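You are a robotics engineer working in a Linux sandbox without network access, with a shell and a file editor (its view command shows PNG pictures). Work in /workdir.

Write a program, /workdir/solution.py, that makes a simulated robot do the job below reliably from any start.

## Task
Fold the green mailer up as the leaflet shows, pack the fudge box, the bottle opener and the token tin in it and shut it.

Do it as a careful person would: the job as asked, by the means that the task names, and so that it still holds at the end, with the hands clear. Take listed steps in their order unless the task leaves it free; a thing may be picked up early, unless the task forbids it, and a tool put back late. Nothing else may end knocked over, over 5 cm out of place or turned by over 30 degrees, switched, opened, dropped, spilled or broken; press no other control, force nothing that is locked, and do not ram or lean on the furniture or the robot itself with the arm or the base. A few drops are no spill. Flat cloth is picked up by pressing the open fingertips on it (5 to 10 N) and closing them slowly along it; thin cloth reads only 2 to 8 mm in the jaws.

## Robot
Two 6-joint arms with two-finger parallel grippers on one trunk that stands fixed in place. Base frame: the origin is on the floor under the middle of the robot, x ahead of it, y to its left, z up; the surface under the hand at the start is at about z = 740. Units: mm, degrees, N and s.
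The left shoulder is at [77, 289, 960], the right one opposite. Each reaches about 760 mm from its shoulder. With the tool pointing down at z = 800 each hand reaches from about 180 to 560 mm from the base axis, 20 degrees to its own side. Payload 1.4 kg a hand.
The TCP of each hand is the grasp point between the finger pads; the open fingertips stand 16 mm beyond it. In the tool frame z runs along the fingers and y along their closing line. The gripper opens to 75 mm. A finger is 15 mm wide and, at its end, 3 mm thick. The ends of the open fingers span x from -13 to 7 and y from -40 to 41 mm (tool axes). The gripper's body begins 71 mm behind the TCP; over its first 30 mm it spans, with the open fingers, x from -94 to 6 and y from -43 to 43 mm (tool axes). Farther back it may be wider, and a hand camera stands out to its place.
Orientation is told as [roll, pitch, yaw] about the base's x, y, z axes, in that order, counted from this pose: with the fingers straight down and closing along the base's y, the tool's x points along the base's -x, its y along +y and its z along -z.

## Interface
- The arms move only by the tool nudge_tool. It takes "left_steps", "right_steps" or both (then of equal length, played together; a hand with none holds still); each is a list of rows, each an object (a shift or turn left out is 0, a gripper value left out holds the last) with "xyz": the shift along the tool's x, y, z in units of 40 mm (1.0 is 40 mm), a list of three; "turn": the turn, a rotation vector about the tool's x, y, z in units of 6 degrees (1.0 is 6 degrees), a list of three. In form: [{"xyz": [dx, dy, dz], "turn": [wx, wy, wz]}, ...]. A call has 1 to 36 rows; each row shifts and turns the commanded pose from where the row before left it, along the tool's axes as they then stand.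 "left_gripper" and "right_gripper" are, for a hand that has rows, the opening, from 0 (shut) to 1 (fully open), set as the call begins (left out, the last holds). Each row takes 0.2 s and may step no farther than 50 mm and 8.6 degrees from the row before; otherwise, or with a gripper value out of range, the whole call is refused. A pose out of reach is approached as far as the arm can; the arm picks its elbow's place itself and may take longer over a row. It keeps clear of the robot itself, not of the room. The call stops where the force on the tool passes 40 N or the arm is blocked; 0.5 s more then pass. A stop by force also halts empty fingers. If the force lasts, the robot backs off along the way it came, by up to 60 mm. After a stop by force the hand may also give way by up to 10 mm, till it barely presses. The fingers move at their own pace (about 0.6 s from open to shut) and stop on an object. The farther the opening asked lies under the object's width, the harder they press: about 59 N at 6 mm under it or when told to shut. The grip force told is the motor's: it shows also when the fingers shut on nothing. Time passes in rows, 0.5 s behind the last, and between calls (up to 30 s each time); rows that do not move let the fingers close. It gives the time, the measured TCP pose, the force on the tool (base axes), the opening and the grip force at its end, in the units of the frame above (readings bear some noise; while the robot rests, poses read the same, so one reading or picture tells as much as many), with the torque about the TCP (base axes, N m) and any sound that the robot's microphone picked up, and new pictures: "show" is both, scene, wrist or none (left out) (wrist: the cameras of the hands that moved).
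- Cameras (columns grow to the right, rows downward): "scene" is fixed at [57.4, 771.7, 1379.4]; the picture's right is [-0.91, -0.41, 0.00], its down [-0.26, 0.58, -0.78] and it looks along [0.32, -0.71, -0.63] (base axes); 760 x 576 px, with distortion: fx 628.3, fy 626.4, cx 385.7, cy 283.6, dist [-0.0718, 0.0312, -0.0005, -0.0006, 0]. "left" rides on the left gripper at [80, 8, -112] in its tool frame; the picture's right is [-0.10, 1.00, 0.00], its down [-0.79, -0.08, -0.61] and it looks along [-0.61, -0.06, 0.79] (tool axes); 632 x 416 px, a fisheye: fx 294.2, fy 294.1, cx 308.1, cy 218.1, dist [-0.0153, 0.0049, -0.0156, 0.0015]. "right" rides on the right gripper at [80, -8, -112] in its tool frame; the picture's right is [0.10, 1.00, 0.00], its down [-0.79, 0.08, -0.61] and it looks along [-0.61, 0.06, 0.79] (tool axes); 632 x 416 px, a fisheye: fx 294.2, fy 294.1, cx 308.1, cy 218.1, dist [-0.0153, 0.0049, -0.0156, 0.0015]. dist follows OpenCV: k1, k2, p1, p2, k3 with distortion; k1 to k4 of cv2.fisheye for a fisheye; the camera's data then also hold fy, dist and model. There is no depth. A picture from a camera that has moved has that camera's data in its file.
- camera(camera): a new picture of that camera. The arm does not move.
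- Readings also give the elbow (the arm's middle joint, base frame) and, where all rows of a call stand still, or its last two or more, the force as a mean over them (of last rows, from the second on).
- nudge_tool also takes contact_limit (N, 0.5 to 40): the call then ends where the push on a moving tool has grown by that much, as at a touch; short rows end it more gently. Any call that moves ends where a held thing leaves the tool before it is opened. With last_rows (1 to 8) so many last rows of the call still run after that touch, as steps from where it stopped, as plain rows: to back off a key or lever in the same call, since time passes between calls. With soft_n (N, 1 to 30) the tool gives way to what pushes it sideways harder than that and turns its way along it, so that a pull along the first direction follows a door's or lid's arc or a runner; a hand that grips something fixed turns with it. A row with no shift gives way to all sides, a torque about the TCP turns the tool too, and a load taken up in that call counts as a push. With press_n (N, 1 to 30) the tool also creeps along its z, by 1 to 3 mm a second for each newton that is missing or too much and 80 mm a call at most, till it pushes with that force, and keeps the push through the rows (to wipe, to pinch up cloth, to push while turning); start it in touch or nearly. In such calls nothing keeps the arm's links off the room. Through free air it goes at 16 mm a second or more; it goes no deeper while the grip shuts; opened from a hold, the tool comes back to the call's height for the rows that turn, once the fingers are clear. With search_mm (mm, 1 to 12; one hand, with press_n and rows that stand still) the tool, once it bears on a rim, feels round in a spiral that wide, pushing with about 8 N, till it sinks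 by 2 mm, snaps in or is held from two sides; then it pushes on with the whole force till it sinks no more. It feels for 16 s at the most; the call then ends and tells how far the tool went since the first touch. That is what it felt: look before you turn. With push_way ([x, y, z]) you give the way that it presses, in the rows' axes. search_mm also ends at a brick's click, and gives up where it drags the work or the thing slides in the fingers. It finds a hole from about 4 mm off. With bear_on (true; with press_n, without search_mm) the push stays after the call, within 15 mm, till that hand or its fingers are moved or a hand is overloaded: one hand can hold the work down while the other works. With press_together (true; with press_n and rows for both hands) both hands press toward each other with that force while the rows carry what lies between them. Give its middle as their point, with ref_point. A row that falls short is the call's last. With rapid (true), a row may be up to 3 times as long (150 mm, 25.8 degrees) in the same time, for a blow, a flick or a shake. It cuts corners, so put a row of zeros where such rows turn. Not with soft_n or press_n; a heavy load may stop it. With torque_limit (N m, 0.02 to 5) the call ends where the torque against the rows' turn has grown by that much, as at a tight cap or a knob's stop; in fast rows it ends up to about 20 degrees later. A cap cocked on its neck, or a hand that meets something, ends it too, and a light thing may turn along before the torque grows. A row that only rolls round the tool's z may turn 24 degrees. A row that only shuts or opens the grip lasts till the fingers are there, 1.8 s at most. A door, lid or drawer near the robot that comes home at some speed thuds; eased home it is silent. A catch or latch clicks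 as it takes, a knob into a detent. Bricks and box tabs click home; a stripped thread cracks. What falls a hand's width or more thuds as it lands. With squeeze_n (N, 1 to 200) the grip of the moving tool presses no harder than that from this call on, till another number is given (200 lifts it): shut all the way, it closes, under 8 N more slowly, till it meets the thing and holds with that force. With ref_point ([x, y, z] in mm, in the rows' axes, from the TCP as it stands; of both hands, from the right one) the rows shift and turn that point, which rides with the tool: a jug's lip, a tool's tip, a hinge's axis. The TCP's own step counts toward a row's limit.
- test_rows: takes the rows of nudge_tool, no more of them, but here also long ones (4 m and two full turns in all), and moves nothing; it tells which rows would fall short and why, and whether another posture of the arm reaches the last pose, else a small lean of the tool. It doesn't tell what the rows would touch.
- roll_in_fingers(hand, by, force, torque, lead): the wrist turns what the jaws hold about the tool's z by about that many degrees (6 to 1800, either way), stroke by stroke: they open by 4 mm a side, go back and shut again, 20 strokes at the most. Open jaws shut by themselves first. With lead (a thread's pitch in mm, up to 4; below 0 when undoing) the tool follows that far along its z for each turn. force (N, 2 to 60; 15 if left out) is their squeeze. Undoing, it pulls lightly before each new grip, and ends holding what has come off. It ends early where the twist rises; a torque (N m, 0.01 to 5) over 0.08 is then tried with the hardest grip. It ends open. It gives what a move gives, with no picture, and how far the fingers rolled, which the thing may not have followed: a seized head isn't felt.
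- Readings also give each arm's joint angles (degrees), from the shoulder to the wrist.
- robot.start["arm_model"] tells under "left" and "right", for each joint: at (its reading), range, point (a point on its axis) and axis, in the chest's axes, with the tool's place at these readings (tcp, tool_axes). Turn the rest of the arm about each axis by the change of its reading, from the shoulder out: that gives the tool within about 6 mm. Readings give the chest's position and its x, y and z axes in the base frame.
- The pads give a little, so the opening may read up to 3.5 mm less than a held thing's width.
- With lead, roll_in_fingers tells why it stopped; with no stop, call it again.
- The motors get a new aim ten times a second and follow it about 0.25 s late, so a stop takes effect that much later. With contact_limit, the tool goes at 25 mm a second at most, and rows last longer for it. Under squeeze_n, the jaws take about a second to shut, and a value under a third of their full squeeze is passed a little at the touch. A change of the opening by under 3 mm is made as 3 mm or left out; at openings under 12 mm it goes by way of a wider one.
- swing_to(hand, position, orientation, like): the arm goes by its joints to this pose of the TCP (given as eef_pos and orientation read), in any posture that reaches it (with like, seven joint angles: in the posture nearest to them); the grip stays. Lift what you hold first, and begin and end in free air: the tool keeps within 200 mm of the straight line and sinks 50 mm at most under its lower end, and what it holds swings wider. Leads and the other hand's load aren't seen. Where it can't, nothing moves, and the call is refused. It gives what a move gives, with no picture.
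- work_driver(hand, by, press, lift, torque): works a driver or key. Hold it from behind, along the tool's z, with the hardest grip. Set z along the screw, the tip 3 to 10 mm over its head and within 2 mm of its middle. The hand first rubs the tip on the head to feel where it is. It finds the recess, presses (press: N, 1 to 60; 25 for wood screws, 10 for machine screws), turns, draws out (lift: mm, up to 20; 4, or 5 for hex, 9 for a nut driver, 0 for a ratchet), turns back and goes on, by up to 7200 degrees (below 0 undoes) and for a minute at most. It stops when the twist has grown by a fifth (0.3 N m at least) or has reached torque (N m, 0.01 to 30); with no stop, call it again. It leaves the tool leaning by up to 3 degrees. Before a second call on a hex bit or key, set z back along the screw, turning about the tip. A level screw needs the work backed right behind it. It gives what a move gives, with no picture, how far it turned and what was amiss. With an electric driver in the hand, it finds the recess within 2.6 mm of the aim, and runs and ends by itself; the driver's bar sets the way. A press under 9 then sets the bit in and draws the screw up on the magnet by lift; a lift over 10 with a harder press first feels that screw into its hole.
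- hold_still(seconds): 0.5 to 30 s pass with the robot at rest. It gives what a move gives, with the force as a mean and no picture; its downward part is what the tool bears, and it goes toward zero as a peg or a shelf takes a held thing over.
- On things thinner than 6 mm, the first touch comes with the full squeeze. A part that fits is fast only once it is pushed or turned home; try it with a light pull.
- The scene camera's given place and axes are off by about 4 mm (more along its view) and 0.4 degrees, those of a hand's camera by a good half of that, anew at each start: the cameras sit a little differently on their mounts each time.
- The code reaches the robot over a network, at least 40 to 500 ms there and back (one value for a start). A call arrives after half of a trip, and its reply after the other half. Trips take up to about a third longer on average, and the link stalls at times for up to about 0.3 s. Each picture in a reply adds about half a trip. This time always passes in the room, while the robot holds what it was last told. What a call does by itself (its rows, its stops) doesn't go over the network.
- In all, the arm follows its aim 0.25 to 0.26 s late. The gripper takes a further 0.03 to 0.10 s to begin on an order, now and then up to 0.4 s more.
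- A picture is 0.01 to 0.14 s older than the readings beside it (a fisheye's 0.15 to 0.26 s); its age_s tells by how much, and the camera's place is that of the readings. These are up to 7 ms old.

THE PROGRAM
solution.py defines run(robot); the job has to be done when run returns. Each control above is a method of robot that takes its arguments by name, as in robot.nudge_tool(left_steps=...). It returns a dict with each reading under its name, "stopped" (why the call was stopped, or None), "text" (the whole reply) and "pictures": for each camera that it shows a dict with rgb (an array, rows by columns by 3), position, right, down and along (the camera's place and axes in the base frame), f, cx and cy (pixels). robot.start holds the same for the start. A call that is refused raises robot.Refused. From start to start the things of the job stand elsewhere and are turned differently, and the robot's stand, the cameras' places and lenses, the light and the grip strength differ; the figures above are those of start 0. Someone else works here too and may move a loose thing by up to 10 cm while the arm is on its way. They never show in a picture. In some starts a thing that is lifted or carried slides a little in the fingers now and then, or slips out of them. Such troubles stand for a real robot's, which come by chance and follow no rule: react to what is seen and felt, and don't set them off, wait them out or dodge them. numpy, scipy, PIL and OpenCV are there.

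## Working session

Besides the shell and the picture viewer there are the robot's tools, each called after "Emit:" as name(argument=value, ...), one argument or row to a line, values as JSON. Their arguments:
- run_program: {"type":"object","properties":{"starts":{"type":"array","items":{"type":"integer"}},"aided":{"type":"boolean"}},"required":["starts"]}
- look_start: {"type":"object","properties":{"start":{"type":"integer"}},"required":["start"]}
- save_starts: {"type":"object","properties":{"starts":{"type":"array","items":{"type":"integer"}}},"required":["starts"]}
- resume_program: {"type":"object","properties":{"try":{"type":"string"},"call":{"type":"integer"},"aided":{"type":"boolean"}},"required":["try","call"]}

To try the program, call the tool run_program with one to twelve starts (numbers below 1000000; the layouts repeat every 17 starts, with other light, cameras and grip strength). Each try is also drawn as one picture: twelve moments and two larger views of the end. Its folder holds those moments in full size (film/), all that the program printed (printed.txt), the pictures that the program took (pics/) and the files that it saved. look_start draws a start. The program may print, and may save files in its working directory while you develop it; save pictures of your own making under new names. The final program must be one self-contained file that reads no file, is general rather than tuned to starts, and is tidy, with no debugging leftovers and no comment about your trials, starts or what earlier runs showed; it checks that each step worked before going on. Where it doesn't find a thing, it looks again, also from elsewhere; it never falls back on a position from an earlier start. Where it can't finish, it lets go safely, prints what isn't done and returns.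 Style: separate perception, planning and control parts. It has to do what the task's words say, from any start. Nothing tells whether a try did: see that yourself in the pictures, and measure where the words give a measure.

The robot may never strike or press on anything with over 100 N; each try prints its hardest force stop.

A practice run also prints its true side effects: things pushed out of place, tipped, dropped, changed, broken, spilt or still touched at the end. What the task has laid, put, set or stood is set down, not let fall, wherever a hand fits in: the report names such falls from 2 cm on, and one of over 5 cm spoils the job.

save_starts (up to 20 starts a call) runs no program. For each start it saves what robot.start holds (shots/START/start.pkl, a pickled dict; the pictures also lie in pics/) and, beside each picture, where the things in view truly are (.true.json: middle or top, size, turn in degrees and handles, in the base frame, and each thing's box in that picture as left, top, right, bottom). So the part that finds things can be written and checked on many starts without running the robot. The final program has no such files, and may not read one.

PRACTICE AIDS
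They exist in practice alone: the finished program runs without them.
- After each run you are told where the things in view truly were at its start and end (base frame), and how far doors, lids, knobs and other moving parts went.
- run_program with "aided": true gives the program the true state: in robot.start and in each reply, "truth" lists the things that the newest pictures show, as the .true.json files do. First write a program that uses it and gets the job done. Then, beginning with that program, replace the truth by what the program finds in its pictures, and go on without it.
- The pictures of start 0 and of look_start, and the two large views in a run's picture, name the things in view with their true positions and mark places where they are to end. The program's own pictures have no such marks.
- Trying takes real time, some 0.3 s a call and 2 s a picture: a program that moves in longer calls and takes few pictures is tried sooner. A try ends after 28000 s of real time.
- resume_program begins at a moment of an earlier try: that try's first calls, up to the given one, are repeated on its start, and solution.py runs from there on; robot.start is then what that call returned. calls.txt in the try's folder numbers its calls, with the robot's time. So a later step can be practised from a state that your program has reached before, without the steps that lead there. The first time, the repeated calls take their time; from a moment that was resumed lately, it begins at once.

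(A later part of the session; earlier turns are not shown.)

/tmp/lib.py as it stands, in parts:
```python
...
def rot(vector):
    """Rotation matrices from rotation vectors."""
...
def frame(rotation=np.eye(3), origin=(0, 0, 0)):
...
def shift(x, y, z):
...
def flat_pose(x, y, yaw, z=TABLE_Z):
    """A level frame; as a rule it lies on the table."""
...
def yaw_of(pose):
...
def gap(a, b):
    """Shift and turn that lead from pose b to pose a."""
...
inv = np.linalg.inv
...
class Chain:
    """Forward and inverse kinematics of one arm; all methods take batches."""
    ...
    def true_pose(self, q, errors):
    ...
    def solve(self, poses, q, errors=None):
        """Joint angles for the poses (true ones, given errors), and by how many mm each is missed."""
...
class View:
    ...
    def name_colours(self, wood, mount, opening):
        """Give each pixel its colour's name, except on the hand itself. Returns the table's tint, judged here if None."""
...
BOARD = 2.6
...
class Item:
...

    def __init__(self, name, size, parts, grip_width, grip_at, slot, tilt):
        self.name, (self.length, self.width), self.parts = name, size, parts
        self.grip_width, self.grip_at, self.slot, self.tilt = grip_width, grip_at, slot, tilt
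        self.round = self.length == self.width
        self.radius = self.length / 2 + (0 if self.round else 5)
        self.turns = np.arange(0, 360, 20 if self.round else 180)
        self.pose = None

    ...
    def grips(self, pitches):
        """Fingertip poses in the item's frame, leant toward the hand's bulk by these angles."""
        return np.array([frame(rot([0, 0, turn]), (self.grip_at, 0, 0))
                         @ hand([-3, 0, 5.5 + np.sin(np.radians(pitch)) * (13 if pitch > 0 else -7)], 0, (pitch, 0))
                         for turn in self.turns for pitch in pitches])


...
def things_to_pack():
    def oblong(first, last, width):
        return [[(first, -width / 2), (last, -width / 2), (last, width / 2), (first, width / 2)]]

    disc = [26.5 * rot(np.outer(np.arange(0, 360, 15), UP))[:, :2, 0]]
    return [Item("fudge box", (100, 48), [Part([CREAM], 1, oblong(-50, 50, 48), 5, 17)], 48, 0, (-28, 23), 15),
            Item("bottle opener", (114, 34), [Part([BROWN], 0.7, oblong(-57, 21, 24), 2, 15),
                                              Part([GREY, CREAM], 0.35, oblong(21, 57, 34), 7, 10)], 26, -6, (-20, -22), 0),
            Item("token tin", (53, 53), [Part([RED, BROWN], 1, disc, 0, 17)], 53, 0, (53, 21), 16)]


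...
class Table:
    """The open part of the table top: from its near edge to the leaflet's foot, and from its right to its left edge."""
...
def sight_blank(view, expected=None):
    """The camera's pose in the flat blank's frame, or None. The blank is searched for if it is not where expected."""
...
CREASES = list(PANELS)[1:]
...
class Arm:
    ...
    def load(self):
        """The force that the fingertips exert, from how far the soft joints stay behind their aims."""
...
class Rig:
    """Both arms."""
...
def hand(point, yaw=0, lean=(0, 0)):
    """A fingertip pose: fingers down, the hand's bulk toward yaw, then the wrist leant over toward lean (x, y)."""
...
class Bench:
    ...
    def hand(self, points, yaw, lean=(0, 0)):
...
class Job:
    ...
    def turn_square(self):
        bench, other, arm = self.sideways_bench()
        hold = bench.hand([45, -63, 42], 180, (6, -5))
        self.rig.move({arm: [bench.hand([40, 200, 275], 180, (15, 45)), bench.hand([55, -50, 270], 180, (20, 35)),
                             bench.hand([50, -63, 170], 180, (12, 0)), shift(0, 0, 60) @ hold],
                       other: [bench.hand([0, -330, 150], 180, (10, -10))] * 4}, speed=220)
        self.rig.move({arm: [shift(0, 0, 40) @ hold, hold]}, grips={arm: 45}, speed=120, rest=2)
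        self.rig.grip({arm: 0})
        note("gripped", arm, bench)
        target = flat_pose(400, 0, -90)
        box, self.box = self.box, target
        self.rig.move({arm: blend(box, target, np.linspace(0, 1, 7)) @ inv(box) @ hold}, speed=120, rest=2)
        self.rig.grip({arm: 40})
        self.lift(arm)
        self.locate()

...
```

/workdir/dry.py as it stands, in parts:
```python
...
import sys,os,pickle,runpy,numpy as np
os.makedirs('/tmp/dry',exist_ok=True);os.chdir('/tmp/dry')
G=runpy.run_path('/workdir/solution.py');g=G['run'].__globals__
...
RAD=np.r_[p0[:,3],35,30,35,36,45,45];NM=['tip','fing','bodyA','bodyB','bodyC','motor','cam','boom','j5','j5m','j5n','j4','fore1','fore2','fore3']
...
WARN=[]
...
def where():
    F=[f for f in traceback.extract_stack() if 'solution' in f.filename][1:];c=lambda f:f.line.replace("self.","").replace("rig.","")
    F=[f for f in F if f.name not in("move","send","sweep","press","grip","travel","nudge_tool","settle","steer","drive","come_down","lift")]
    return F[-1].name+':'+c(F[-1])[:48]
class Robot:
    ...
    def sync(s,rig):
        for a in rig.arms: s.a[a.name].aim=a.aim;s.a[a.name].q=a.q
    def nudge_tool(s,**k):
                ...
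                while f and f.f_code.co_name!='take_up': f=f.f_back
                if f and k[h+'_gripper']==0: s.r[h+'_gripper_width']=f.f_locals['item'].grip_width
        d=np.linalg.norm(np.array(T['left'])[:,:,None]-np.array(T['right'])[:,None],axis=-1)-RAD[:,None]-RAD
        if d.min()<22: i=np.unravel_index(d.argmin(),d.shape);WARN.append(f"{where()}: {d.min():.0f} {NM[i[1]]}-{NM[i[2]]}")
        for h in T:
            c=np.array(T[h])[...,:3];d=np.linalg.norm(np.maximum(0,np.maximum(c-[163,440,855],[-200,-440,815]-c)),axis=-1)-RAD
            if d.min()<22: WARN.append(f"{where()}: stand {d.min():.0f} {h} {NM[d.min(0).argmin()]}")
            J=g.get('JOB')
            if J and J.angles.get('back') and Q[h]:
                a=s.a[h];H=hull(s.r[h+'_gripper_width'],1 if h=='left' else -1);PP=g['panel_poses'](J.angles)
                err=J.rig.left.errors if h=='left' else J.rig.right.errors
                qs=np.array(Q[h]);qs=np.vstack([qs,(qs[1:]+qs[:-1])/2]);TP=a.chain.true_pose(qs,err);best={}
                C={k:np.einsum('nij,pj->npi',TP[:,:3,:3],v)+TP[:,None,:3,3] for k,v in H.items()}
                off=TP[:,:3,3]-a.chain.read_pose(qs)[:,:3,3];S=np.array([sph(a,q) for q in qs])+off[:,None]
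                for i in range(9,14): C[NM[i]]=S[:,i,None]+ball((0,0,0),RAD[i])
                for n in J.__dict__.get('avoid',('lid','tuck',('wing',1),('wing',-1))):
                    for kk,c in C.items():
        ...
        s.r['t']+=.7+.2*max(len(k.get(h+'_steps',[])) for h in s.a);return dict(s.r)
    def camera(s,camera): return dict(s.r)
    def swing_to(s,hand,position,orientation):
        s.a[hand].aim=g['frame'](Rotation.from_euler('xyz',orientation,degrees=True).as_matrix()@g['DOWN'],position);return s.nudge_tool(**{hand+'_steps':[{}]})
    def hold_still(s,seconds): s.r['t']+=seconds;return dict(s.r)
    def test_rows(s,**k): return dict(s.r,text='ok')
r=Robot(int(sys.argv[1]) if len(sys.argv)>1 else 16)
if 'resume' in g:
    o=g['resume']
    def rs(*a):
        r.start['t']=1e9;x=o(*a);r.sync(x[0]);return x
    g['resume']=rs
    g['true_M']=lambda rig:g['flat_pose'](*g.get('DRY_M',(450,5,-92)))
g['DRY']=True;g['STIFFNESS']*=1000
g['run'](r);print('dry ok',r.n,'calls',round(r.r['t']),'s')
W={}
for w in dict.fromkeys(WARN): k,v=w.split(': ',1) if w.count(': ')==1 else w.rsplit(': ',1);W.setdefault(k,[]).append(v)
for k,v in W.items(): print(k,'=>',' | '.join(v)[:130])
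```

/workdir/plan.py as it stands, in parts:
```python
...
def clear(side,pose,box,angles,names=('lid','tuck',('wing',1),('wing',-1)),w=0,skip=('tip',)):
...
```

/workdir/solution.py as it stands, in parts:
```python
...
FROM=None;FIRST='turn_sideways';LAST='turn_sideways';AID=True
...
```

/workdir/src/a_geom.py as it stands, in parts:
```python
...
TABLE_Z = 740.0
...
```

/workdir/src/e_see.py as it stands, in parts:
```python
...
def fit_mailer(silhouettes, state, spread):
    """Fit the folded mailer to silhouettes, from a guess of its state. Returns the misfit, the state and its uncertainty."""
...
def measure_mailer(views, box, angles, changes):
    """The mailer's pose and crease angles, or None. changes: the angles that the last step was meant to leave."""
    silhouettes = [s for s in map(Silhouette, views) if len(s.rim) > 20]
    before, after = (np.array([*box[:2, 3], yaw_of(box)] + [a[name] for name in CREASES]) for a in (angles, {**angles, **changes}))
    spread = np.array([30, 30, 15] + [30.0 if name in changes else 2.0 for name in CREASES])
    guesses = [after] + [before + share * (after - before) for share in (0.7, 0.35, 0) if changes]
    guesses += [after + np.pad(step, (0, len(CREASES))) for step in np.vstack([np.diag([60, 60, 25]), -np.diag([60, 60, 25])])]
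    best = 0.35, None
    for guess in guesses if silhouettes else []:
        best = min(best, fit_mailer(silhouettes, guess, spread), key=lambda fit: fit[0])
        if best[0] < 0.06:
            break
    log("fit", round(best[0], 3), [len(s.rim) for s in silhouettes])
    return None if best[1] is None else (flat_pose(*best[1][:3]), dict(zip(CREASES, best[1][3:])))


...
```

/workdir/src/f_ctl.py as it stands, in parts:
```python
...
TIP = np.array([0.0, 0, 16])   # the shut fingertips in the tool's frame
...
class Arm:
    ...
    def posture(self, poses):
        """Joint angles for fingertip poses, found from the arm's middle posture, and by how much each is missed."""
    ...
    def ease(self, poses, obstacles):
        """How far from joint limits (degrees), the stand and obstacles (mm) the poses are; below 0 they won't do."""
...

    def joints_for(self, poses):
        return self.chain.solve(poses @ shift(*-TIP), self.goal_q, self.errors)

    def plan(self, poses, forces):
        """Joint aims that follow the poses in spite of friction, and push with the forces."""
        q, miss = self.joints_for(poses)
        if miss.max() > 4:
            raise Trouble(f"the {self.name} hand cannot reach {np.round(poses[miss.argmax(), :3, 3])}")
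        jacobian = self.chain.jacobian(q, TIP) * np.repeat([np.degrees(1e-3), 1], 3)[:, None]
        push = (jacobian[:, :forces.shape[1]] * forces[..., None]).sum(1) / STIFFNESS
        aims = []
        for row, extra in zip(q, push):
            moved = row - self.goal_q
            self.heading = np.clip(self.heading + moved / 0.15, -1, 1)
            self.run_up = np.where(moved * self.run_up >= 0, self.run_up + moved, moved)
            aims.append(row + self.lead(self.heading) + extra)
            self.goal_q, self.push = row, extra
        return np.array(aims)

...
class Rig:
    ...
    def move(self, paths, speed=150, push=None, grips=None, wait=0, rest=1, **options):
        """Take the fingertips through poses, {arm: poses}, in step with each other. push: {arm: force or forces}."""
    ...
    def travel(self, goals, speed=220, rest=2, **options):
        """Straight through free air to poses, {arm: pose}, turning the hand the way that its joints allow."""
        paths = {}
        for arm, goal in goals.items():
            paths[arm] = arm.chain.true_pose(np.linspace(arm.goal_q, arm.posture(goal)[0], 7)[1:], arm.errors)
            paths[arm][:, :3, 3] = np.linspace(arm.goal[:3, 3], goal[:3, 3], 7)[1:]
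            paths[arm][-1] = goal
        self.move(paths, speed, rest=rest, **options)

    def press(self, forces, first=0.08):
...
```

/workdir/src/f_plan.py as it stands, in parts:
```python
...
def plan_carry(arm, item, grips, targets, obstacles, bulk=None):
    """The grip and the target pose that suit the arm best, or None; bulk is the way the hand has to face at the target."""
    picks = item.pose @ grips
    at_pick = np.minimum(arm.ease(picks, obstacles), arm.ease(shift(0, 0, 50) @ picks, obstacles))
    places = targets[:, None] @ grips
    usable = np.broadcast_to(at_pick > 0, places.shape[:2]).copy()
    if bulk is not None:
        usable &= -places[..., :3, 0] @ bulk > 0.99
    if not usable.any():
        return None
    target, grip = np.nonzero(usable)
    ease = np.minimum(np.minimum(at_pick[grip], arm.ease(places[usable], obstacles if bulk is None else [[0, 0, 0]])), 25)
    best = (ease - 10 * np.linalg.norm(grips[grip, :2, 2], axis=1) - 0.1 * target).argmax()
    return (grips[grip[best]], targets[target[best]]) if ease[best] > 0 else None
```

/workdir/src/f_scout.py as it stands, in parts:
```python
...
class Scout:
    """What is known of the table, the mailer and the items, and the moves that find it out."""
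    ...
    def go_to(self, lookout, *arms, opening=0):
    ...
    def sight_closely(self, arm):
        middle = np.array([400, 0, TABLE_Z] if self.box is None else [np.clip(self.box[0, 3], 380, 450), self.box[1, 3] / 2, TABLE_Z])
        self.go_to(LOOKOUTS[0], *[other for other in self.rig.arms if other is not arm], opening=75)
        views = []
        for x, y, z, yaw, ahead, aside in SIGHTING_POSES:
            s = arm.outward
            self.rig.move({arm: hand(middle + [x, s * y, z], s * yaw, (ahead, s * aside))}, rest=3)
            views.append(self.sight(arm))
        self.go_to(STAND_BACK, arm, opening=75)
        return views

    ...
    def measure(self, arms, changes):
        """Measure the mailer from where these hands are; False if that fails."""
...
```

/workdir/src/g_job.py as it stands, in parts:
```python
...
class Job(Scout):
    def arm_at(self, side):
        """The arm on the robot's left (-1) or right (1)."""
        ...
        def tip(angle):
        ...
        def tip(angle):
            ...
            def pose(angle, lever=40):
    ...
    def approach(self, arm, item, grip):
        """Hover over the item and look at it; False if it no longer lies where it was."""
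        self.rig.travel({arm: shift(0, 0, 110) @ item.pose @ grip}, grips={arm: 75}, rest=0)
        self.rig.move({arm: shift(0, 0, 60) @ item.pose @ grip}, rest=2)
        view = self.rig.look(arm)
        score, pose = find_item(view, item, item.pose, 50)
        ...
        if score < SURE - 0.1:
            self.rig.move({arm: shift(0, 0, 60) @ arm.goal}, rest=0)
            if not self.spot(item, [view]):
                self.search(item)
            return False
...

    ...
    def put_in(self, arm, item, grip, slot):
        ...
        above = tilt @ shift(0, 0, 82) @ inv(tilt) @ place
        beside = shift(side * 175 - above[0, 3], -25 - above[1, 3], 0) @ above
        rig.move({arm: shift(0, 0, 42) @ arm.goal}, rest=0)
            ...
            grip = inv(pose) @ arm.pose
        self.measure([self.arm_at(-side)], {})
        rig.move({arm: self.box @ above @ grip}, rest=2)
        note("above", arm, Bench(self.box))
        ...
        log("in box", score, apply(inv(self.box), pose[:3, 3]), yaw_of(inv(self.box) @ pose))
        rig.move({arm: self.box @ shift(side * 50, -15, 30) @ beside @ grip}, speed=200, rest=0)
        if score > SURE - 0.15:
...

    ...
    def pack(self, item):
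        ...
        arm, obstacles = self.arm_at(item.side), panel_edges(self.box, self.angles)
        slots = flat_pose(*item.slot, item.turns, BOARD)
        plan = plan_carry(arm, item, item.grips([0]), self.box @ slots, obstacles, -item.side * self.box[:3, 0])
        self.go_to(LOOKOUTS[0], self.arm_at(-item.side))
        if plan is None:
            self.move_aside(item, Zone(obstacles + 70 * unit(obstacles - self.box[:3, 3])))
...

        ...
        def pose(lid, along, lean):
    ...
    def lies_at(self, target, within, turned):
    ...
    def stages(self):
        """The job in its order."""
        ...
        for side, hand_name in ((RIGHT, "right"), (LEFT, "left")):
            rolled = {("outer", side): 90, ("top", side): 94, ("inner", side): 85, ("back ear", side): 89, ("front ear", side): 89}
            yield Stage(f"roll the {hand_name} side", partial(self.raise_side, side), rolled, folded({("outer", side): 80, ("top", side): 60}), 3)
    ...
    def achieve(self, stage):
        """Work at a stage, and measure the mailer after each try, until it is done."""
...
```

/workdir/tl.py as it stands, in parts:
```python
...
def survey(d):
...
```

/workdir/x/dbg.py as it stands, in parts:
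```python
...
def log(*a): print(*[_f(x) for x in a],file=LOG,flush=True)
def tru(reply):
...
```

```bash
cd /workdir; python3 - <<'E'
def edit(f,*pairs):
    s=open(f).read()
    for a,b in pairs:
        assert s.count(a)==1,(a,s.count(a));s=s.replace(a,b)
    open(f,'w').write(s)
edit('src/d_things.py',("grip_width, grip_at, slot, tilt):","grip_width, grip_at, slot, tilt, lead=3):"),
("        self.round =","        self.lead = lead   # how far the grip lies toward the hand's camera\n        self.round ="),
("hand([-3, 0,","hand([-self.lead, 0,"),("48, 0, (-28, 23), 15)","48, 0, (-28, 23), 15, lead=8)"))
edit('src/g_job.py',("slots = flat_pose(*item.slot, item.turns, BOARD)","slots = flat_pose(item.slot[0] * self.items[-1].side, item.slot[1], item.turns, BOARD)"),
("        self.go_to(LOOKOUTS[0], self.arm_at(-item.side))\n",""),
("        self.measure([self.arm_at(-side)], {})\n","        box = self.box\n        if self.measure([self.arm_at(-side)], {}) and self.lies_at(box, 6, 3):\n            self.box = box\n"))
E
cat > ed.py <<'E'
def edit(f,*pairs):
    f='/workdir/'+f;s=open(f).read()
    for a,b in pairs:
        assert s.count(a)==1,(a,s.count(a));s=s.replace(a,b)
    open(f,'w').write(s)
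def cut(f,a,b,new=''):
    f='/workdir/'+f;s=open(f).read();i=s.index(a);j=s.index(b,i) if b else len(s);open(f,'w').write(s[:i]+new+s[j:])
E
cat > x/dev.py <<'E'
JOB=None;DRY=globals().get('DRY',False);TRUTH={};GAUGE=np.eye(4);NV=[0]
TN={'front':'front wall','back':'back wall','lid':'lid','tuck':'tuck flap'}
for _s,_n in((-1,'left'),(1,'right')):
    for _k,_v in{'front ear':'front ear','back ear':'back ear','outer':'outer wall','top':'wall top','inner':'inner wall','wing':'lid wing'}.items(): TN[_k,_s]=f'{_n} {_v}'
def short(k): return k if isinstance(k,str) else 'LxR'[k[1]+1]+''.join(w[0] for w in k[0].split())
def tpose(n):
    t=TRUTH.get(n);return None if t is None else GAUGE@flat_pose(*t['centre'][:2],t['yaw'])
def tangles(): return {k:TRUTH['green mailer '+v]['now'] for k,v in TN.items() if 'green mailer '+v in TRUTH}
def note(t,arm=None,bench=None):
    rig=JOB.rig;x=[]
    if arm:
        B=bench.frame[:3,:3].T
        x=[bench.tip(arm),'lag',B@gap(arm.goal,arm.pose)[:3],'load',B@arm.load,'w',arm.width,'F',[int(np.linalg.norm(a.force)) for a in rig.arms]]
    log(round(rig.reply['t'],1),t,*x,tru(rig.reply))
    if any(x['name']=='green mailer' and x['centre'][2]<700 for x in rig.reply.get('truth',[])): raise Fatal('fell')
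class Fatal(Exception): pass
def note_item(item):
    p=tpose(item.name)
    if p is not None: log('   item err',item.name,gap(item.pose,p)[[0,1,5]],'z',TRUTH[item.name]['centre'][2],'tilt',TRUTH[item.name]['tilt'])
_take=Rig.take
def _t(self,reply):
    _take(self,reply)
    for l in reply.get('text','').split('\n'):
        if l.strip() and not l.startswith(('t:','left','right','chest','truth','stops so','stopped in')) and not DRY: log('  TXT',reply.get('t'),l[:150])
Rig.take=_t
_look=Rig.look;SAVED=open('views.pkl','wb');LOOKS=[]
def _l(self,arm):
    v=_look(self,arm);TRUTH.update({t['name']:t for t in self.seen.get('truth',[])});NV[0]+=1;LOOKS.append(NV[0])
    if not DRY:
        pickle.dump(dict(kind='view',n=NV[0],t=self.reply['t'],arm=arm.name,pose=v.pose,q=v.q,wood=arm.wood,mount=arm.mount,width=arm.width,truth=self.seen.get('truth'),gauge=GAUGE,
            pic=dict(self.seen['pictures'][arm.name],rgb=cv2.imencode('.png',np.uint8(v.rgb),[cv2.IMWRITE_PNG_COMPRESSION,1])[1])),SAVED);SAVED.flush()
    return v
Rig.look=_l
_measure=Scout.measure
def _m(self,arms,changes):
    TRUTH.clear();LOOKS.clear();box,angles=self.box,dict(self.angles);t0=time.process_time()
    if DRY: self.angles.update(changes)
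    ok=_measure(self,arms,changes);M,A=tpose('green mailer'),tangles()
    if DRY: self.box,self.angles=box,{**angles,**changes}
    pickle.dump(dict(kind='measure',views=list(LOOKS),box=box,angles=angles,changes=changes,M=M,A=A,stage=STAGE[0]),SAVED);SAVED.flush()
    log(round(self.rig.reply['t'],1),'SEEN' if ok else 'UNSEEN',self.box[:2,3],round(yaw_of(self.box),1),' '.join(f'{short(k)}:{self.angles[k]:.0f}' for k in CREASES if k in changes or abs(self.angles[k]-angles[k])>3),f'cpu {time.process_time()-t0:.1f}')
    if M is not None:
        e=gap(self.box,M)[[0,1,5]];bad={short(k):(round(self.angles[k]),round(a)) for k,a in A.items() if abs(self.angles[k]-a)>3}
        log('   ERR',e,bad)
        if TRUTH['green mailer']['centre'][2]<700: raise Fatal('fell')
        if OVERRIDE:
            if np.abs(e).max()>4 or not ok: self.box=M;log('   override pose')
            for k,a in A.items():
                if abs(self.angles[k]-a)>6 or not ok: self.angles[k]=a
            return True
    return ok
Scout.measure=_m;STAGE=['']
def run(robot):
    global JOB,GAUGE
    if FROM:
        S=pickle.load(open(FROM,'rb'));rig=Rig.__new__(Rig);rig.robot=robot;rig.reply=robot.start;rig.carrying=False;job=Job(rig)
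        for i,n in enumerate(('left','right')):
            a=Arm.__new__(Arm);a.__dict__=S['arms'][i];c=Chain.__new__(Chain);c.__dict__=a.chain;a.chain=c;setattr(rig,n,a)
        rig.arms=[rig.left,rig.right];job.__dict__.update(S['job']);GAUGE=S['gauge'];job.table=Table.__new__(Table);job.table.__dict__=S['table']
        for it,p in zip(job.items,S['poses']): it.pose=p
    else: job=Job(Rig(robot));rig=job.rig
    JOB=job
    if DRY: robot.sync(rig)
    def mark(n):
        STAGE[0]=n
        pickle.dump(dict(arms=[dict(a.__dict__,chain=a.chain.__dict__) for a in rig.arms],job={k:v for k,v in job.__dict__.items() if k not in('rig','items','table')},
            poses=[i.pose for i in job.items],table=job.table.__dict__,gauge=GAUGE,t=rig.reply['t']),open(n.replace(' ','_')+'.pkl','wb'))
        log('==',n,rig.reply['t'])
    n='survey'
    try:
        if not FROM:
            job.survey();M=tpose('green mailer')
            if M is not None: GAUGE=job.box@inv(M)
            log('SURVEY',job.box[:2,3],yaw_of(job.box),'gauge',gap(GAUGE,np.eye(4))[[0,1,5]],job.table.__dict__)
            for it in job.items: note_item(it)
        on=not FROM
        for i,st in enumerate(job.stages()):
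            on=on or i==FIRST
            if on:
                n=f'{i:02d} {st.name}';mark(n);job.achieve(st)
                if i==LAST: break
        mark('99 end');print('done',round(rig.reply['t']))
    except (Trouble,Fatal) as e: log('FAILED',n,e);print('failed',n,e)
E
cat > mk <<'E'
#!/usr/bin/env python3
"""./mk RUN_startS|-START FIRST LAST [free] [nodry]: stages by number; free = no override by the truth"""
import sys,glob,os,pickle,subprocess
os.chdir('/workdir');run,first,last=sys.argv[1],int(sys.argv[2]),int(sys.argv[3]);frm=None
if run[0]=='-': start=int(run[1:] or 16)
else:
    r,_,s=run.partition(':');d=glob.glob(f'/workdir/runs/{int(r):03d}_start{s}*')[0];start=int(d.split('start')[1])
    frm=(glob.glob(f'{d}/{first:02d}_*.pkl') or [d+'/99_end.pkl'])[0]
    t=pickle.load(open(frm,'rb'))['t'];C=[l.split() for l in open(d+'/calls.txt') if l.split() and l.split()[0].isdigit()]
    c=min(C,key=lambda c:abs(float(c[1])-t));print('resume',os.path.basename(d),'call',c[0],'t',t,c[1],os.path.basename(frm))
src=''.join(open(f).read() for f in sorted(glob.glob('src/[a-y]_*.py')))
open('/tmp/lib.py','w').write(src+'\ndef log(*a): pass\n')
open('solution.py','w').write(src+open('x/dbg.py').read()+f'FROM={frm!r};FIRST={first!r};LAST={last!r};OVERRIDE={"free" not in sys.argv}\n'+open('x/dev.py').read())
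if 'nodry' not in sys.argv: print(subprocess.run(['python3','dry.py',str(start%17)],capture_output=True,text=True,stdin=subprocess.DEVNULL,).stdout[-4500:])
E
./mk -16 0 99 nodry; cat > t4.py <<'E'
from tl import *
import json
class SV(View):
    def project(s,p,pose=None):
        L=(np.asarray(p,float)-s.pose[:3,3])@s.pose[:3,:3];x,y=L[...,0]/np.maximum(L[...,2],1),L[...,1]/np.maximum(L[...,2],1);r=np.minimum(x*x+y*y,4);k=s.dist
        f=1+r*(k[0]+r*k[1]);uv=np.stack([x*f,y*f],-1)*s.focal+s.centre;return uv,(L[...,2]>1)&np.all((uv>2)&(uv<np.array(s.rgb.shape[1::-1])-3),-1)
O={}
for n in range(17):
    S=pickle.load(open(f'shots/{n}/start.pkl','rb'));v=SV(S['pictures']['scene']);v.name_colours(None,frame(rot([180,0,0]),[0,0,-500])@shift(3e4,0,0),0);t=Table([v])
    T={}
    for f in glob.glob(f'shots/{n}/pics/*.true.json'):
        j=json.load(open(f));j=j if isinstance(j,list) else j.get('things',list(j.values())[0])
        for x in j:
            if 'centre' in x and x['name'] in('green mailer','fudge box','bottle opener','token tin'): T[x['name']]=(*x['centre'][:2],x['yaw'])
    O[n]=dict(table=t.__dict__,**T);print(n,np.array(list(t.__dict__.values())),len(T))
pickle.dump(O,open('layouts.pkl','wb'))
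E
python3 t4.py
```

```text
0 [ 192.  652. -568.  568.] 4
1 [240. 508.  24. 536.] 4
2 [ 232.  740. -344.  720.] 4
3 [ 200.  668. -392.  720.] 4
4 [328. 612. 244. 648.] 4
5 [ 240.  756. -456.  720.] 4
6 [ 240.  572.  -96. -720.] 4
7 [ 328.  756. -524.  384.] 4
8 [ 176.  628. -144. -720.] 4
9 [ 376.  780. -112. -720.] 4
10 [ 192.  700. -296. -408.] 4
11 [ 248.  748. -168.  560.] 4
12 [ 248.  612. -160.  656.] 4
13 [ 200.  684. -436.  716.] 4
14 [ 248.  692. -720.  308.] 4
15 [ 192.  612. -576.  568.] 4
16 [ 344.  820. -308.  472.] 4
```

```bash
cd /workdir; python3 - <<'E'
import pickle
O=pickle.load(open('layouts.pkl','rb'))
far={0:652,1:740,2:740,3:668,4:620,5:756,6:730,7:764,8:628,9:772,10:700,11:748,12:612,13:680,14:700,15:612,16:820}
for n in O: O[n]['table']=dict(near=far[n]-485,far=far[n],right=-510,left=650)
pickle.dump(O,open('layouts.pkl','wb'))
from ed import *
cut('dry.py',"    def camera(s,camera)","    def swing_to",'''    def camera(s,camera):
        import cv2
        a=s.a[camera];pic=dict(s.start['pictures'][camera]);v=g['View'](pic);v.pose=a.chain.true_pose(a.q,g['ERROR_MEAN'])@a.mount;J=g['JOB'];ap=g['apply']
        im=np.empty(v.rgb.shape,np.uint8);im[:]=(120,103,90)
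        def poly(P,o,z,c):
            p=g['outline_points'](o,8);cv2.fillPoly(im,[np.int32(v.project(ap(P,np.c_[p,np.full(len(p),z)]))[0]*8)],c,cv2.LINE_8,3)
        t=LAY['table'];poly(g['flat_pose'](0,0,0),[(t['near'],t['right']),(t['far'],t['right']),(t['far'],t['left']),(t['near'],t['left'])],0,(150,100,55))
        M=J.box if J.table else g['flat_pose'](*LAY['green mailer'])
        for k,P in g['panel_poses'](J.angles).items(): poly(M@P,g['PANELS'][k][3],2.6,(50,68,42))
        for it in J.items:
            P=g['flat_pose'](*LAY[it.name]) if it.pose is None else it.pose
            for part in it.parts:
                for z in np.linspace(part.bottom,part.top,5): poly(P,part.outlines[0],z,{3:(190,152,99),4:(100,52,26),5:(90,30,22),6:(120,103,90)}[part.colours[0]])
        pic['rgb']=im;s.r['t']+=.5;return dict(s.r,pictures={camera:pic})
''')
cut('dry.py',"if 'resume' in g:","g['DRY']=True","LAY=pickle.load(open('/workdir/layouts.pkl','rb'))[int(sys.argv[1])]\n")
edit('dry.py',("os.makedirs('/tmp/dry',exist_ok=True);os.chdir('/tmp/dry')","D='/tmp/dry'+sys.argv[1];os.makedirs(D,exist_ok=True);os.chdir(D)"),
("if J and J.angles.get('back') and Q[h]:","""if J and J.table and Q[h]:
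                c=np.array(T[h])[...,:3];d=(LAY['table']['far']-c[...,0])*.87+(c[...,2]-740)*.5-RAD;d[np.abs(c[...,1]-50)>300]=99
                if d.min()<15: WARN.append(f"{where()}: leaflet {d.min():.0f} {h} {NM[d.min(0).argmin()]}")
            if J and J.angles['back']>5 and Q[h]:"""),
("s.a[a.name].q=a.q","s.a[a.name].q=a.q"),
("if f.name not in(\"move\",","if f.name not in(\"go_to\",\"move\","))
E
./mk -16 0 99 nodry; time python3 dry.py 16; grep -vE "lag|steer|off|misfit" /tmp/dry16/log.txt | cut -c1-170 | head -120
```

```text
Traceback (most recent call last):
  File "/workdir/dry.py", line 94, in <module>
    g['run'](r);print('dry ok',r.n,'calls',round(r.r['t']),'s')
    ~~~~~~~~^^^
  File "/workdir/solution.py", line 1837, in run
    n=f'{i:02d} {st.name}';mark(n);job.achieve(st)
                                   ~~~~~~~~~~~^^^^
  File "/workdir/solution.py", line 1735, in achieve
    self.locate(stage.changes)
    ~~~~~~~~~~~^^^^^^^^^^^^^^^
  File "/workdir/solution.py", line 1113, in locate
    if self.measure(self.rig.arms, changes):
       ~~~~~~~~~~~~^^^^^^^^^^^^^^^^^^^^^^^^
  File "/workdir/solution.py", line 1795, in _m
    ok=_measure(self,arms,changes);M,A=tpose('green mailer'),tangles()
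  File "/workdir/solution.py", line 1104, in measure
    found = measure_mailer([self.rig.look(arm) for arm in arms], self.box, self.angles, changes)
  File "/workdir/solution.py", line 588, in measure_mailer
    best = min(best, fit_mailer(silhouettes, guess, spread), key=lambda fit: fit[0])
                     ~~~~~~~~~~^^^^^^^^^^^^^^^^^^^^^^^^^^^^
  File "/workdir/solution.py", line 574, in fit_mailer
    state, doubt = improve(misfit, state, expected, spread, tolerance)
                   ~~~~~~~^^^^^^^^^^^^^^^^^^^^^^^^^^^^^^^^^^^^^^^^^^^^
  File "/workdir/solution.py", line 95, in improve
    misses = misfit(np.vstack([guess, guess + 1e-3 * np.diag(spread)]))
  File "/workdir/solution.py", line 571, in misfit
    return np.concatenate([((s.view.project(place_points(poses, panels, points))[0] - rim) * way).sum(-1)
                                            ~~~~~~~~~~~~^^^^^^^^^^^^^^^^^^^^^^^
  File "/workdir/solution.py", line 560, in place_points
    return (poses[..., panels, :3, :3] @ points[..., None])[..., 0] + poses[..., panels, :3, 3]
           ~~~~~~~~~~~~~~~~~~~~~~~~~~~~~~~~~~~~~~~~~~~~~~~~~~~~~~~~~^~~~~~~~~~~~~~~~~~~~~~~~~~~
ValueError: operands could not be broadcast together with shapes (20,347,3) (347,20,3) 
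moves [2.77, 0.92, 2.13, 1.49, 1.03, 1.4, 1.16, 1.08, 1.27, 0.77, 0.61, 0.79, 1.77, 0.68, 0.94, 0.62, 0.83, 1.7, 1.14, 0.84, 2.04, 1.45]
spot fudge box 0.91 [595.2, 428.1] -8.0
spot bottle opener 0.88 [696.6, -275.3] -14.0
spot token tin 0.84 [585.0, -213.0] 0.0
SURVEY [445.6, 7.0] -94.01 gauge [0.0, 0.0, 0.0] {'near': 336.0, 'far': 812.0, 'right': -512.0, 'left': 648.0}
== 00 clear the space 87.3
aside token tin [470.0, -384.0] True
approach token tin 0.95 [-1.0, 3.0, 0.0, 0.0, 0.0, 0.0]
real	0m5.538s
user	0m5.504s
sys	0m0.219s
```

```bash
cd /workdir; python3 - <<'E'
from ed import *
edit('src/e_see.py',("    return (poses[..., panels, :3, :3] @ points[..., None])[..., 0] + poses[..., panels, :3, 3]","    poses = poses[..., panels, :3, :]\n    return np.einsum(\"...ij,...j->...i\", poses[..., :3], points) + poses[..., 3]"))
E
wc -l src/*; ./mk -16 0 99 nodry; time python3 dry.py 16; grep -vE "lag|steer|off|misfit|^fit|held" /tmp/dry16/log.txt | cut -c1-170 | tail -n +6| head -90
```

```text
  102 src/a_geom.py
   74 src/b_kin.py
   89 src/c_cam.py
   84 src/d_mailer.py
   45 src/d_things.py
  229 src/e_see.py
  266 src/f_ctl.py
  113 src/f_plan.py
  114 src/f_scout.py
  625 src/g_job.py
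 1741 total
failed 12 pack the bottle opener it did not work
dry ok 266 calls 574 s
turn_square:move({arm: blend(box, square_pose(table), np.lin => left lid:cam=0 tuck:cam=0 ('wing', -1):cam=0
fold_ears:sweep(worker, [pose(a) for a in angles[6:]], for => right ('wing', 1):j5m=8
put_in:move({arm: box @ above @ grip}, grips={arm: arm. => left lid:finger=9
== 00 clear the space 87.3
aside token tin [470.0, -384.0] True
approach token tin 0.95 [-1.0, 3.0, 0.0, 0.0, 0.0, 0.0]
108.6 SEEN [445.6, 7.0] -94.0  cpu 0.2
== 01 turn the blank 108.6
spot [-135.0, 60.0, 2.6]
spot [180.0, -30.0, 2.6]
129.6 SEEN [435.3, 3.5] -47.0  cpu 0.2
spot [-45.0, 195.0, 2.6]
spot [90.0, -105.0, 2.6]
151.6 SEEN [425.0, 0.0] 0.0  cpu 0.2
== 02 loosen the front wall 151.6
175.5 SEEN [425.0, 0.0] 0.0 front:20 cpu 0.1
== 03 loosen the tuck 175.5
199.0 SEEN [425.0, 0.0] 0.0 tuck:21 cpu 0.1
== 04 raise the back wall 199.0
233.0 SEEN [425.0, 0.0] 0.0 back:91 lid:-10 tuck:18 Lbe:-38 Rbe:-38 cpu 0.1
== 05 raise the front wall 233.0
263.4 SEEN [425.0, 0.0] 0.0 front:92 Lfe:-36 Rfe:-36 cpu 0.8
== 06 turn the mailer 263.4
284.9 SEEN [421.4, -0.5] -90.0 front:88 cpu 0.2
== 07 fold the right ears 284.9
324.8 SEEN [421.4, -0.5] -90.0 front:85 back:85 Rfe:80 Rbe:80 cpu 0.2
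== 08 fold the left ears 324.8
364.5 SEEN [421.4, -0.5] -90.0 front:85 back:85 Lfe:80 Lbe:80 cpu 0.2
== 09 roll the right side 364.5
[421.4, -0.4] -89.98
424.2 SEEN [421.4, -0.4] -90.0 Rfe:89 Rbe:89 Ro:90 Rt:94 Ri:85 cpu 0.2
== 10 roll the left side 424.2
[421.5, -0.5] -90.0
484.1 SEEN [421.5, -0.5] -90.0 Lfe:89 Lbe:89 Lo:90 Lt:94 Li:85 cpu 1.1
== 11 pack the fudge box 484.1
aside fudge box [470.0, 384.0] True
approach fudge box 0.97 [1.6, -3.2, 0.0, 0.0, 0.0, 0.0]
505.0 SEEN [421.5, -0.5] -90.0  cpu 0.2
approach fudge box 0.99 [1.4, -4.2, 0.0, 0.0, 0.0, 0.0]
in hand 0.75 [1.0, -1.0, 0.0, -0.0, 0.0, 2.0]
519.9 SEEN [421.5, -0.5] -90.0  cpu 0.1
in box 0.96 [-29.0, 20.0, 2.6] 0.0
539.5 SEEN [421.5, -0.5] -90.0  cpu 0.2
== 12 pack the bottle opener 539.5
aside bottle opener [422.0, -264.0] False
approach bottle opener 0.85 [-2.4, 2.7, 0.0, 0.0, 0.0, 0.0]
556.6 SEEN [421.5, -0.5] -90.0  cpu 0.2
TROUBLE the right hand cannot reach [ 528. -264.  856.]
558.9 SEEN [421.5, -0.5] -90.0  cpu 0.2
TROUBLE the right hand cannot reach [ 528. -264.  856.]
561.2 SEEN [421.5, -0.5] -90.0  cpu 0.2
TROUBLE the right hand cannot reach [ 528. -264.  856.]
563.5 SEEN [421.5, -0.5] -90.0  cpu 0.1
TROUBLE the right hand cannot reach [ 528. -264.  856.]
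565.8 SEEN [421.5, -0.5] -90.0  cpu 0.2
TROUBLE the right hand cannot reach [ 528. -264.  856.]
568.1 SEEN [421.5, -0.5] -90.0  cpu 0.2
TROUBLE the right hand cannot reach [ 528. -264.  856.]
570.4 SEEN [421.5, -0.5] -90.0  cpu 0.2
TROUBLE the right hand cannot reach [ 528. -264.  856.]
572.7 SEEN [421.5, -0.5] -90.0  cpu 0.2
FAILED 12 pack the bottle opener it did not work
real	0m22.125s
user	0m22.007s
sys	0m0.304s
```

```bash
cd /workdir; python3 - <<'E'
from ed import *
edit('src/g_job.py',("""        self.rig.travel({arm: shift(0, 0, 110) @ item.pose @ grip}, grips={arm: 75}, rest=0)
        self.rig.move({arm: shift(0, 0, 60) @ item.pose @ grip}, rest=2)
""","""        self.rig.travel({arm: shift(0, 0, 60) @ item.pose @ grip}, grips={arm: 75})
"""),("            self.rig.move({arm: shift(0, 0, 60) @ arm.goal}, rest=0)\n",""))
edit('src/f_plan.py',("arm.ease(shift(0, 0, 50) @ picks","arm.ease(shift(0, 0, 65) @ picks"))
edit('dry.py',("print(k,'=>'","'turn_square:move({arm: blend' in k or print(k,'=>'"))
E
./mk -16 0 99 nodry; cat > dryall <<'E'
#!/bin/bash
export OMP_NUM_THREADS=1
printf "%s\n" "$@" | xargs -P2 -I{} sh -c 'python3 dry.py {} > /tmp/d{}.txt 2>&1'
for n in "$@"; do echo "## $n $(grep -E '^(aside|TROUBLE)' /tmp/dry$n/log.txt | sed 's/aside //;s/\.0//g;s/True//;s/False/DRAG/;s/ box//;s/bottle //;s/token //' | tr '\n' ';' | cut -c1-260) turns $(( $(grep -c '^spot \[' /tmp/dry$n/log.txt) / 2 ))"; grep -v "^done" /tmp/d$n.txt | cut -c1-170 | awk -v f=/tmp/seen$$ 'BEGIN{while((getline l<f)>0)s[l]=1} {k=$0; gsub(/[-0-9]+/,"",k); if(!(k in s)||$0~/stand|leaflet|fail|: -?[0-9]+ [a-z0-9]+-/){print; print k>>f}}'; done
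E
chmod +x dryall; time ./dryall 16 0 15 12 13 5
```

```text
## 16 tin [470, -384] ;fudge [470, 384] ;opener [422, -264] DRAG; turns 2
dry ok 342 calls 741 s
fold_ears:sweep(worker, [pose(a) for a in angles[6:]], for => right ('wing', 1):j5m=8
put_in:move({arm: box @ above @ grip}, grips={arm: arm. => left lid:finger=9
put_in:travel({arm: box @ beside @ grip}, speed=150) => right ('wing', 1):finger=1
crease_lid:move({arm: [shift(*bench.vector([30, 0, 25])) @  => right tuck:finger=1
crease_lid:move({arm: pose(*stage)}, push={arm: -max(0, sta => right tuck:finger=1 | right tuck:finger=0
go:move({arm: [hold(arm, *stage) for stage in stage => left lid:finger=4 tuck:finger=3 ('wing', -1):finger=9 | right lid:finger=6 tuck:finger=6 | left lid:finger=3 tuck:f
fold_wings:move({arm: arm.goal @ shift(0, 0, -30) for arm i => left tuck:finger=0 | right tuck:finger=0
tuck_in:move({stop: [shift(*bench.vector([x, 12, 0])) @  => right lid:finger=6 ('wing', 1):finger=8
tuck_in:move({stop: stand, worker: by_tip(32, 4)}, speed => right lid:body=0 ('wing', 1):body=10
tuck_in:move({worker: [by_tip(lid, 10) for lid in (40, 4 => left tuck:finger=10
tuck_in:move({worker: by_edge(lid, tuck)}, speed=40) => left tuck:finger=3
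push_tuck:steer({worker: [hold(*stage[:2]) for stage in st => left tuck:finger=3 | right lid:finger=0 | left tuck:finger=0 | left tuck:finger=1 | left tuck:body=1 | left 
tuck_in:move({worker: [by_edge(48, a) for a in (85, 70,  => left tuck:body=0 | right lid:finger=0
tuck_in:move({worker: astride(lid, tuck - 16), stop: ben => right lid:finger=0
tuck_in:move({worker: [shift(0, 0, z) @ worker.goal for  => left lid:finger=0 tuck:finger=0 | right lid:finger=0 ('wing', 1):finger=7
## 0 fudge [338, 480] ;opener [458, -420] ;tin [338, -228] ; turns 2
tuck_in:move({stop: stand, worker: by_tip(32, 4)}, speed => right lid:body=0 ('wing', 1):body=10
## 15 fudge [422, 492] ;opener [458, -420] ;tin [338, -384] ; turns 2
tuck_in:move({stop: stand, worker: by_tip(32, 4)}, speed => right lid:finger=0 ('wing', 1):body=10
## 12 fudge [410, 492] ;opener [458, -420] ;TROUBLE the right hand cannot reach [ 380. -172.  830.];TROUBLE the right hand cannot reach [ 380. -172.  830.];TROUBLE the right hand cannot reach [ 380. -172.  830.];TROUBLE the right hand cannot reach [ 380. -172.  830. turns 2
failed 12 pack the bottle opener it did not work
## 13  turns 0
failed survey the right hand cannot reach [373. 128. 864.]
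## 5  turns 0
failed survey the right hand cannot reach [436. 108. 870.]
real	0m48.722s
user	1m33.074s
sys	0m1.167s
```

```bash
cd /workdir; python3 - <<'E'
from ed import *
edit('src/f_scout.py',("""        middle = np.array([400, 0, TABLE_Z] if self.box is None else [np.clip(self.box[0, 3], 380, 450), self.box[1, 3] / 2, TABLE_Z])
""","""        s, (x, y) = arm.outward, (400, 0) if self.box is None else self.box[:2, 3]
        middle = np.array([np.clip(x, 380, 450), s * np.clip(s * y / 2, 0, 80), TABLE_Z])
"""),("            s = arm.outward\n            self.rig.move({arm: hand(middle","            self.rig.travel({arm: hand(middle"),("(ahead, s * aside))}, rest=3)","(ahead, s * aside))}, speed=170, rest=3)"))
cut('src/f_ctl.py','''        paths = {}
        for arm, goal in goals.items():''','''        self.move(paths, speed, rest=rest''','''        paths = {}
        for arm, goal in goals.items():
            by_joints = arm.chain.true_pose(np.linspace(arm.goal_q, arm.posture(goal)[0], 9)[1:], arm.errors) @ shift(*TIP)
            by_joints[-1] = goal
            straight = frame(by_joints[:, :3, :3], np.linspace(arm.goal[:3, 3], goal[:3, 3], 9)[1:])
            paths[arm] = straight if arm.joints_for(straight)[1].max() < 1 else by_joints
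''')
edit('src/g_job.py',("side * 175 - above","side * 230 - above"),("shift(side * 50, -15, 30) @ beside","shift(0, -15, 30) @ beside"),
('''("back ear", side): 89, ("front ear", side): 89}''','''("back ear", side): 89, ("front ear", side): 89,
                      "back": 88, "front": 88}'''))
E
./mk -16 0 99 nodry; time ./dryall 12 13 5 1 2 3 4 6 7 8 9 10 11 14 | grep -vE "^(tuck_in|push_tuck|go:|fold_wings|crease_lid).*(finger|body)="
```

```text
## 12 fudge [410, 492] ;opener [458, -420] ;TROUBLE the right hand cannot reach [ 380. -227.  830.];TROUBLE the right hand cannot reach [ 380. -227.  830.];TROUBLE the right hand cannot reach [ 380. -227.  830.];TROUBLE the right hand cannot reach [ 380. -227.  830. turns 2
failed 12 pack the bottle opener it did not work
dry ok 322 calls 728 s
fold_ears:sweep(worker, [pose(a) for a in angles[6:]], for => right ('wing', 1):j5m=8
put_in:move({arm: box @ shift(0, 0, -1) @ place @ grip} => left lid:finger=9
put_in:move({arm: box @ above @ grip}, grips={arm: arm. => left lid:finger=5
## 13 opener [338, -420] ;tin [470, -384] ; turns 2
put_in:move({arm: box @ shift(0, 0, -1) @ place @ grip} => left lid:finger=9 | right lid:finger=8
put_in:move({arm: box @ above @ grip}, grips={arm: arm. => left lid:finger=5 | right lid:finger=7
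## 5 fudge [386, 492] ;opener [434, -420] ;tin [362, -384] ; turns 2
## 1 opener [350, -420] ;fudge [422, 492] ;tin [434, -384] ; turns 2
## 2 opener [458, -420] ;fudge [422, 492] ;tin [338, -384] ; turns 3
## 3 fudge [422, 492] ;opener [458, -420] ;tin [338, -384] ; turns 2
## 4 opener [458, -420] ;fudge [374, 492] ;tin [338, -384] ; turns 1
## 6 opener [338, -420] ;tin [470, -384] ; turns 2
## 7 tin [422, -384] ;fudge [422, 492] ;opener [470, -264] DRAG;TROUBLE the right hand cannot reach [ 380. -226.  830.];TROUBLE the right hand cannot reach [ 380. -226.  830.];TROUBLE the right hand cannot reach [ 380. -226.  830.];TROUBLE the right hand cannot rea turns 1
## 8 fudge [374, 492] ;tin [338, -384] ; turns 1
## 9 opener [458, -432] ;tin [374, -384] ;fudge [434, 492] ; turns 3
## 10 tin [434, -384] ;fudge [422, 492] ;opener [398, -252] DRAG; turns 2
## 11 fudge [422, 492] ;opener [386, -420] ;tin [458, -384] ; turns 2
## 14 opener [458, -420] ; turns 2
real	2m36.927s
user	5m6.739s
sys	0m3.421s
```

```bash
cd /workdir; python3 - <<'E'
from ed import *
cut('src/f_ctl.py','    def joints_for','    def plan(','''    def joints_for(self, poses):
        """Joint angles along a way of fingertip poses, from the present posture on, and by how much each is missed."""
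        q, miss = self.chain.solve(poses @ shift(*-TIP), self.goal_q, self.errors)
        for _ in range(4):
            first = (miss > 1).argmax()
            if first:
                q[first:], miss[first:] = self.chain.solve(poses[first:] @ shift(*-TIP), q[first - 1], self.errors)
        return q, miss

''')
E
./mk -16 0 99 nodry; ./dryall 12 7 | grep -vE "^(tuck_in|push_tuck|go:|fold_wings|crease_lid).*(finger|body)="; cat > t3.py <<'E'
from tl import *
import lib
rng=np.random.default_rng(0)
for d in sorted(glob.glob('runs/040_*')):
    V,T=survey(d);t=T['green mailer'];M=flat_pose(*t['centre'][:2],t['yaw']);W=V[:2];o=[]
    for v in W: v.pose=M@sight_blank(v,M)
    lib.log=lambda *a:o.append(f'[{a[1]}]')
    for e in([0,0,0],[20,-20,10],[-30,30,-20],[70,70,0],[0,-100,30]):
        t0=time.time();r=measure_mailer(W,flat_pose(*(np.r_[M[:2,3],yaw_of(M)]+e)),dict.fromkeys(CREASES,0.),{'front':20,'tuck':20} if e[0]==20 else {})
        o.append('None' if r is None else f'{gap(r[0],M)[[0,1,5]]} {max(map(abs,r[1].values())):.0f} {time.time()-t0:.1f}s')
    print(*o)
E
python3 t3.py
```

```text
## 12 fudge [410, 492] ;opener [458, -420] ; turns 2
dry ok 332 calls 747 s
fold_ears:sweep(worker, [pose(a) for a in angles[6:]], for => right ('wing', 1):j5m=8
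put_in:move({arm: box @ shift(0, 0, -1) @ place @ grip} => left lid:finger=9 | right lid:finger=9
put_in:move({arm: box @ above @ grip}, grips={arm: arm. => left lid:finger=5 | right lid:finger=8
## 7 tin [422, -384] ;fudge [422, 492] ;opener [470, -264] DRAG; turns 1
[0.002] [-0.1  0.  -0. ] 1 0.1s [0.002] [-0.1  0.  -0. ] 18 0.1s [0.002] [-0.2  0.  -0. ] 1 0.1s [0.002] [-0.1  0.  -0. ] 1 0.1s [0.002] [-0.1  0.  -0. ] 1 0.4s
[0.002] [-0.2  0.  -0. ] 1 0.1s [0.002] [-0.2 -0.  -0. ] 1 0.1s [0.002] [-0.2  0.  -0. ] 1 0.2s [0.002] [-0.2  0.  -0. ] 1 0.1s [0.002] [-0.2 -0.  -0. ] 1 0.4s
[0.004] [-0.1  0.1  0. ] 0 0.1s [0.004] [-0.2  0.1  0. ] 1 0.1s [0.004] [-0.2  0.1  0. ] 0 0.2s [0.004] [-0.1  0.1  0. ] 0 0.1s [0.004] [-0.1  0.1  0. ] 0 0.4s
[0.01] [-0. -0.  0.] 0 0.1s [0.01] [-0.  0.  0.] 0 0.1s [0.014] [ 0.1  0.1 -0. ] 0 0.1s [0.01] [-0.  0. -0.] 0 0.1s [0.01] [-0. -0.  0.] 0 0.4s
[0.001] [-0.1 -0.1  0. ] 0 0.1s [0.017] [-0.   0.2  0. ] 30 0.1s [0.001] [-0.1 -0.1  0. ] 0 0.1s [0.001] [-0.1 -0.1  0. ] 0 0.1s [0.001] [-0.1 -0.1  0. ] 0 0.5s
[0.004] [-0.1  0.1  0. ] 0 0.1s [0.004] [-0.1  0.1  0. ] 0 0.1s [0.005] [-0.1  0.1  0. ] 0 0.1s [0.004] [-0.1  0.1  0. ] 0 0.1s [0.004] [-0.1  0.1  0. ] 0 0.4s
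```

```bash
cd /workdir; python3 - <<'E'
from ed import *
edit('src/e_see.py',("for share in (0.7, 0.35, 0) if changes]","for share in (0, 0.7, 0.35) if changes]"),
("""    for guess in guesses if silhouettes else []:
        best = min(best, fit_mailer(silhouettes, guess, spread), key=lambda fit: fit[0])
        if best[0] < 0.06:
""","""    for number, guess in enumerate(guesses if silhouettes else []):
        best = min(best, fit_mailer(silhouettes, guess, spread), key=lambda fit: fit[0])
        if best[0] < 0.05 and (number or not changes):
"""))
E
./mk -16 0 99 nodry; python3 dry.py 2 | head -2; cp -r src src_048
```

```text
done 783
dry ok 357 calls 784 s
```

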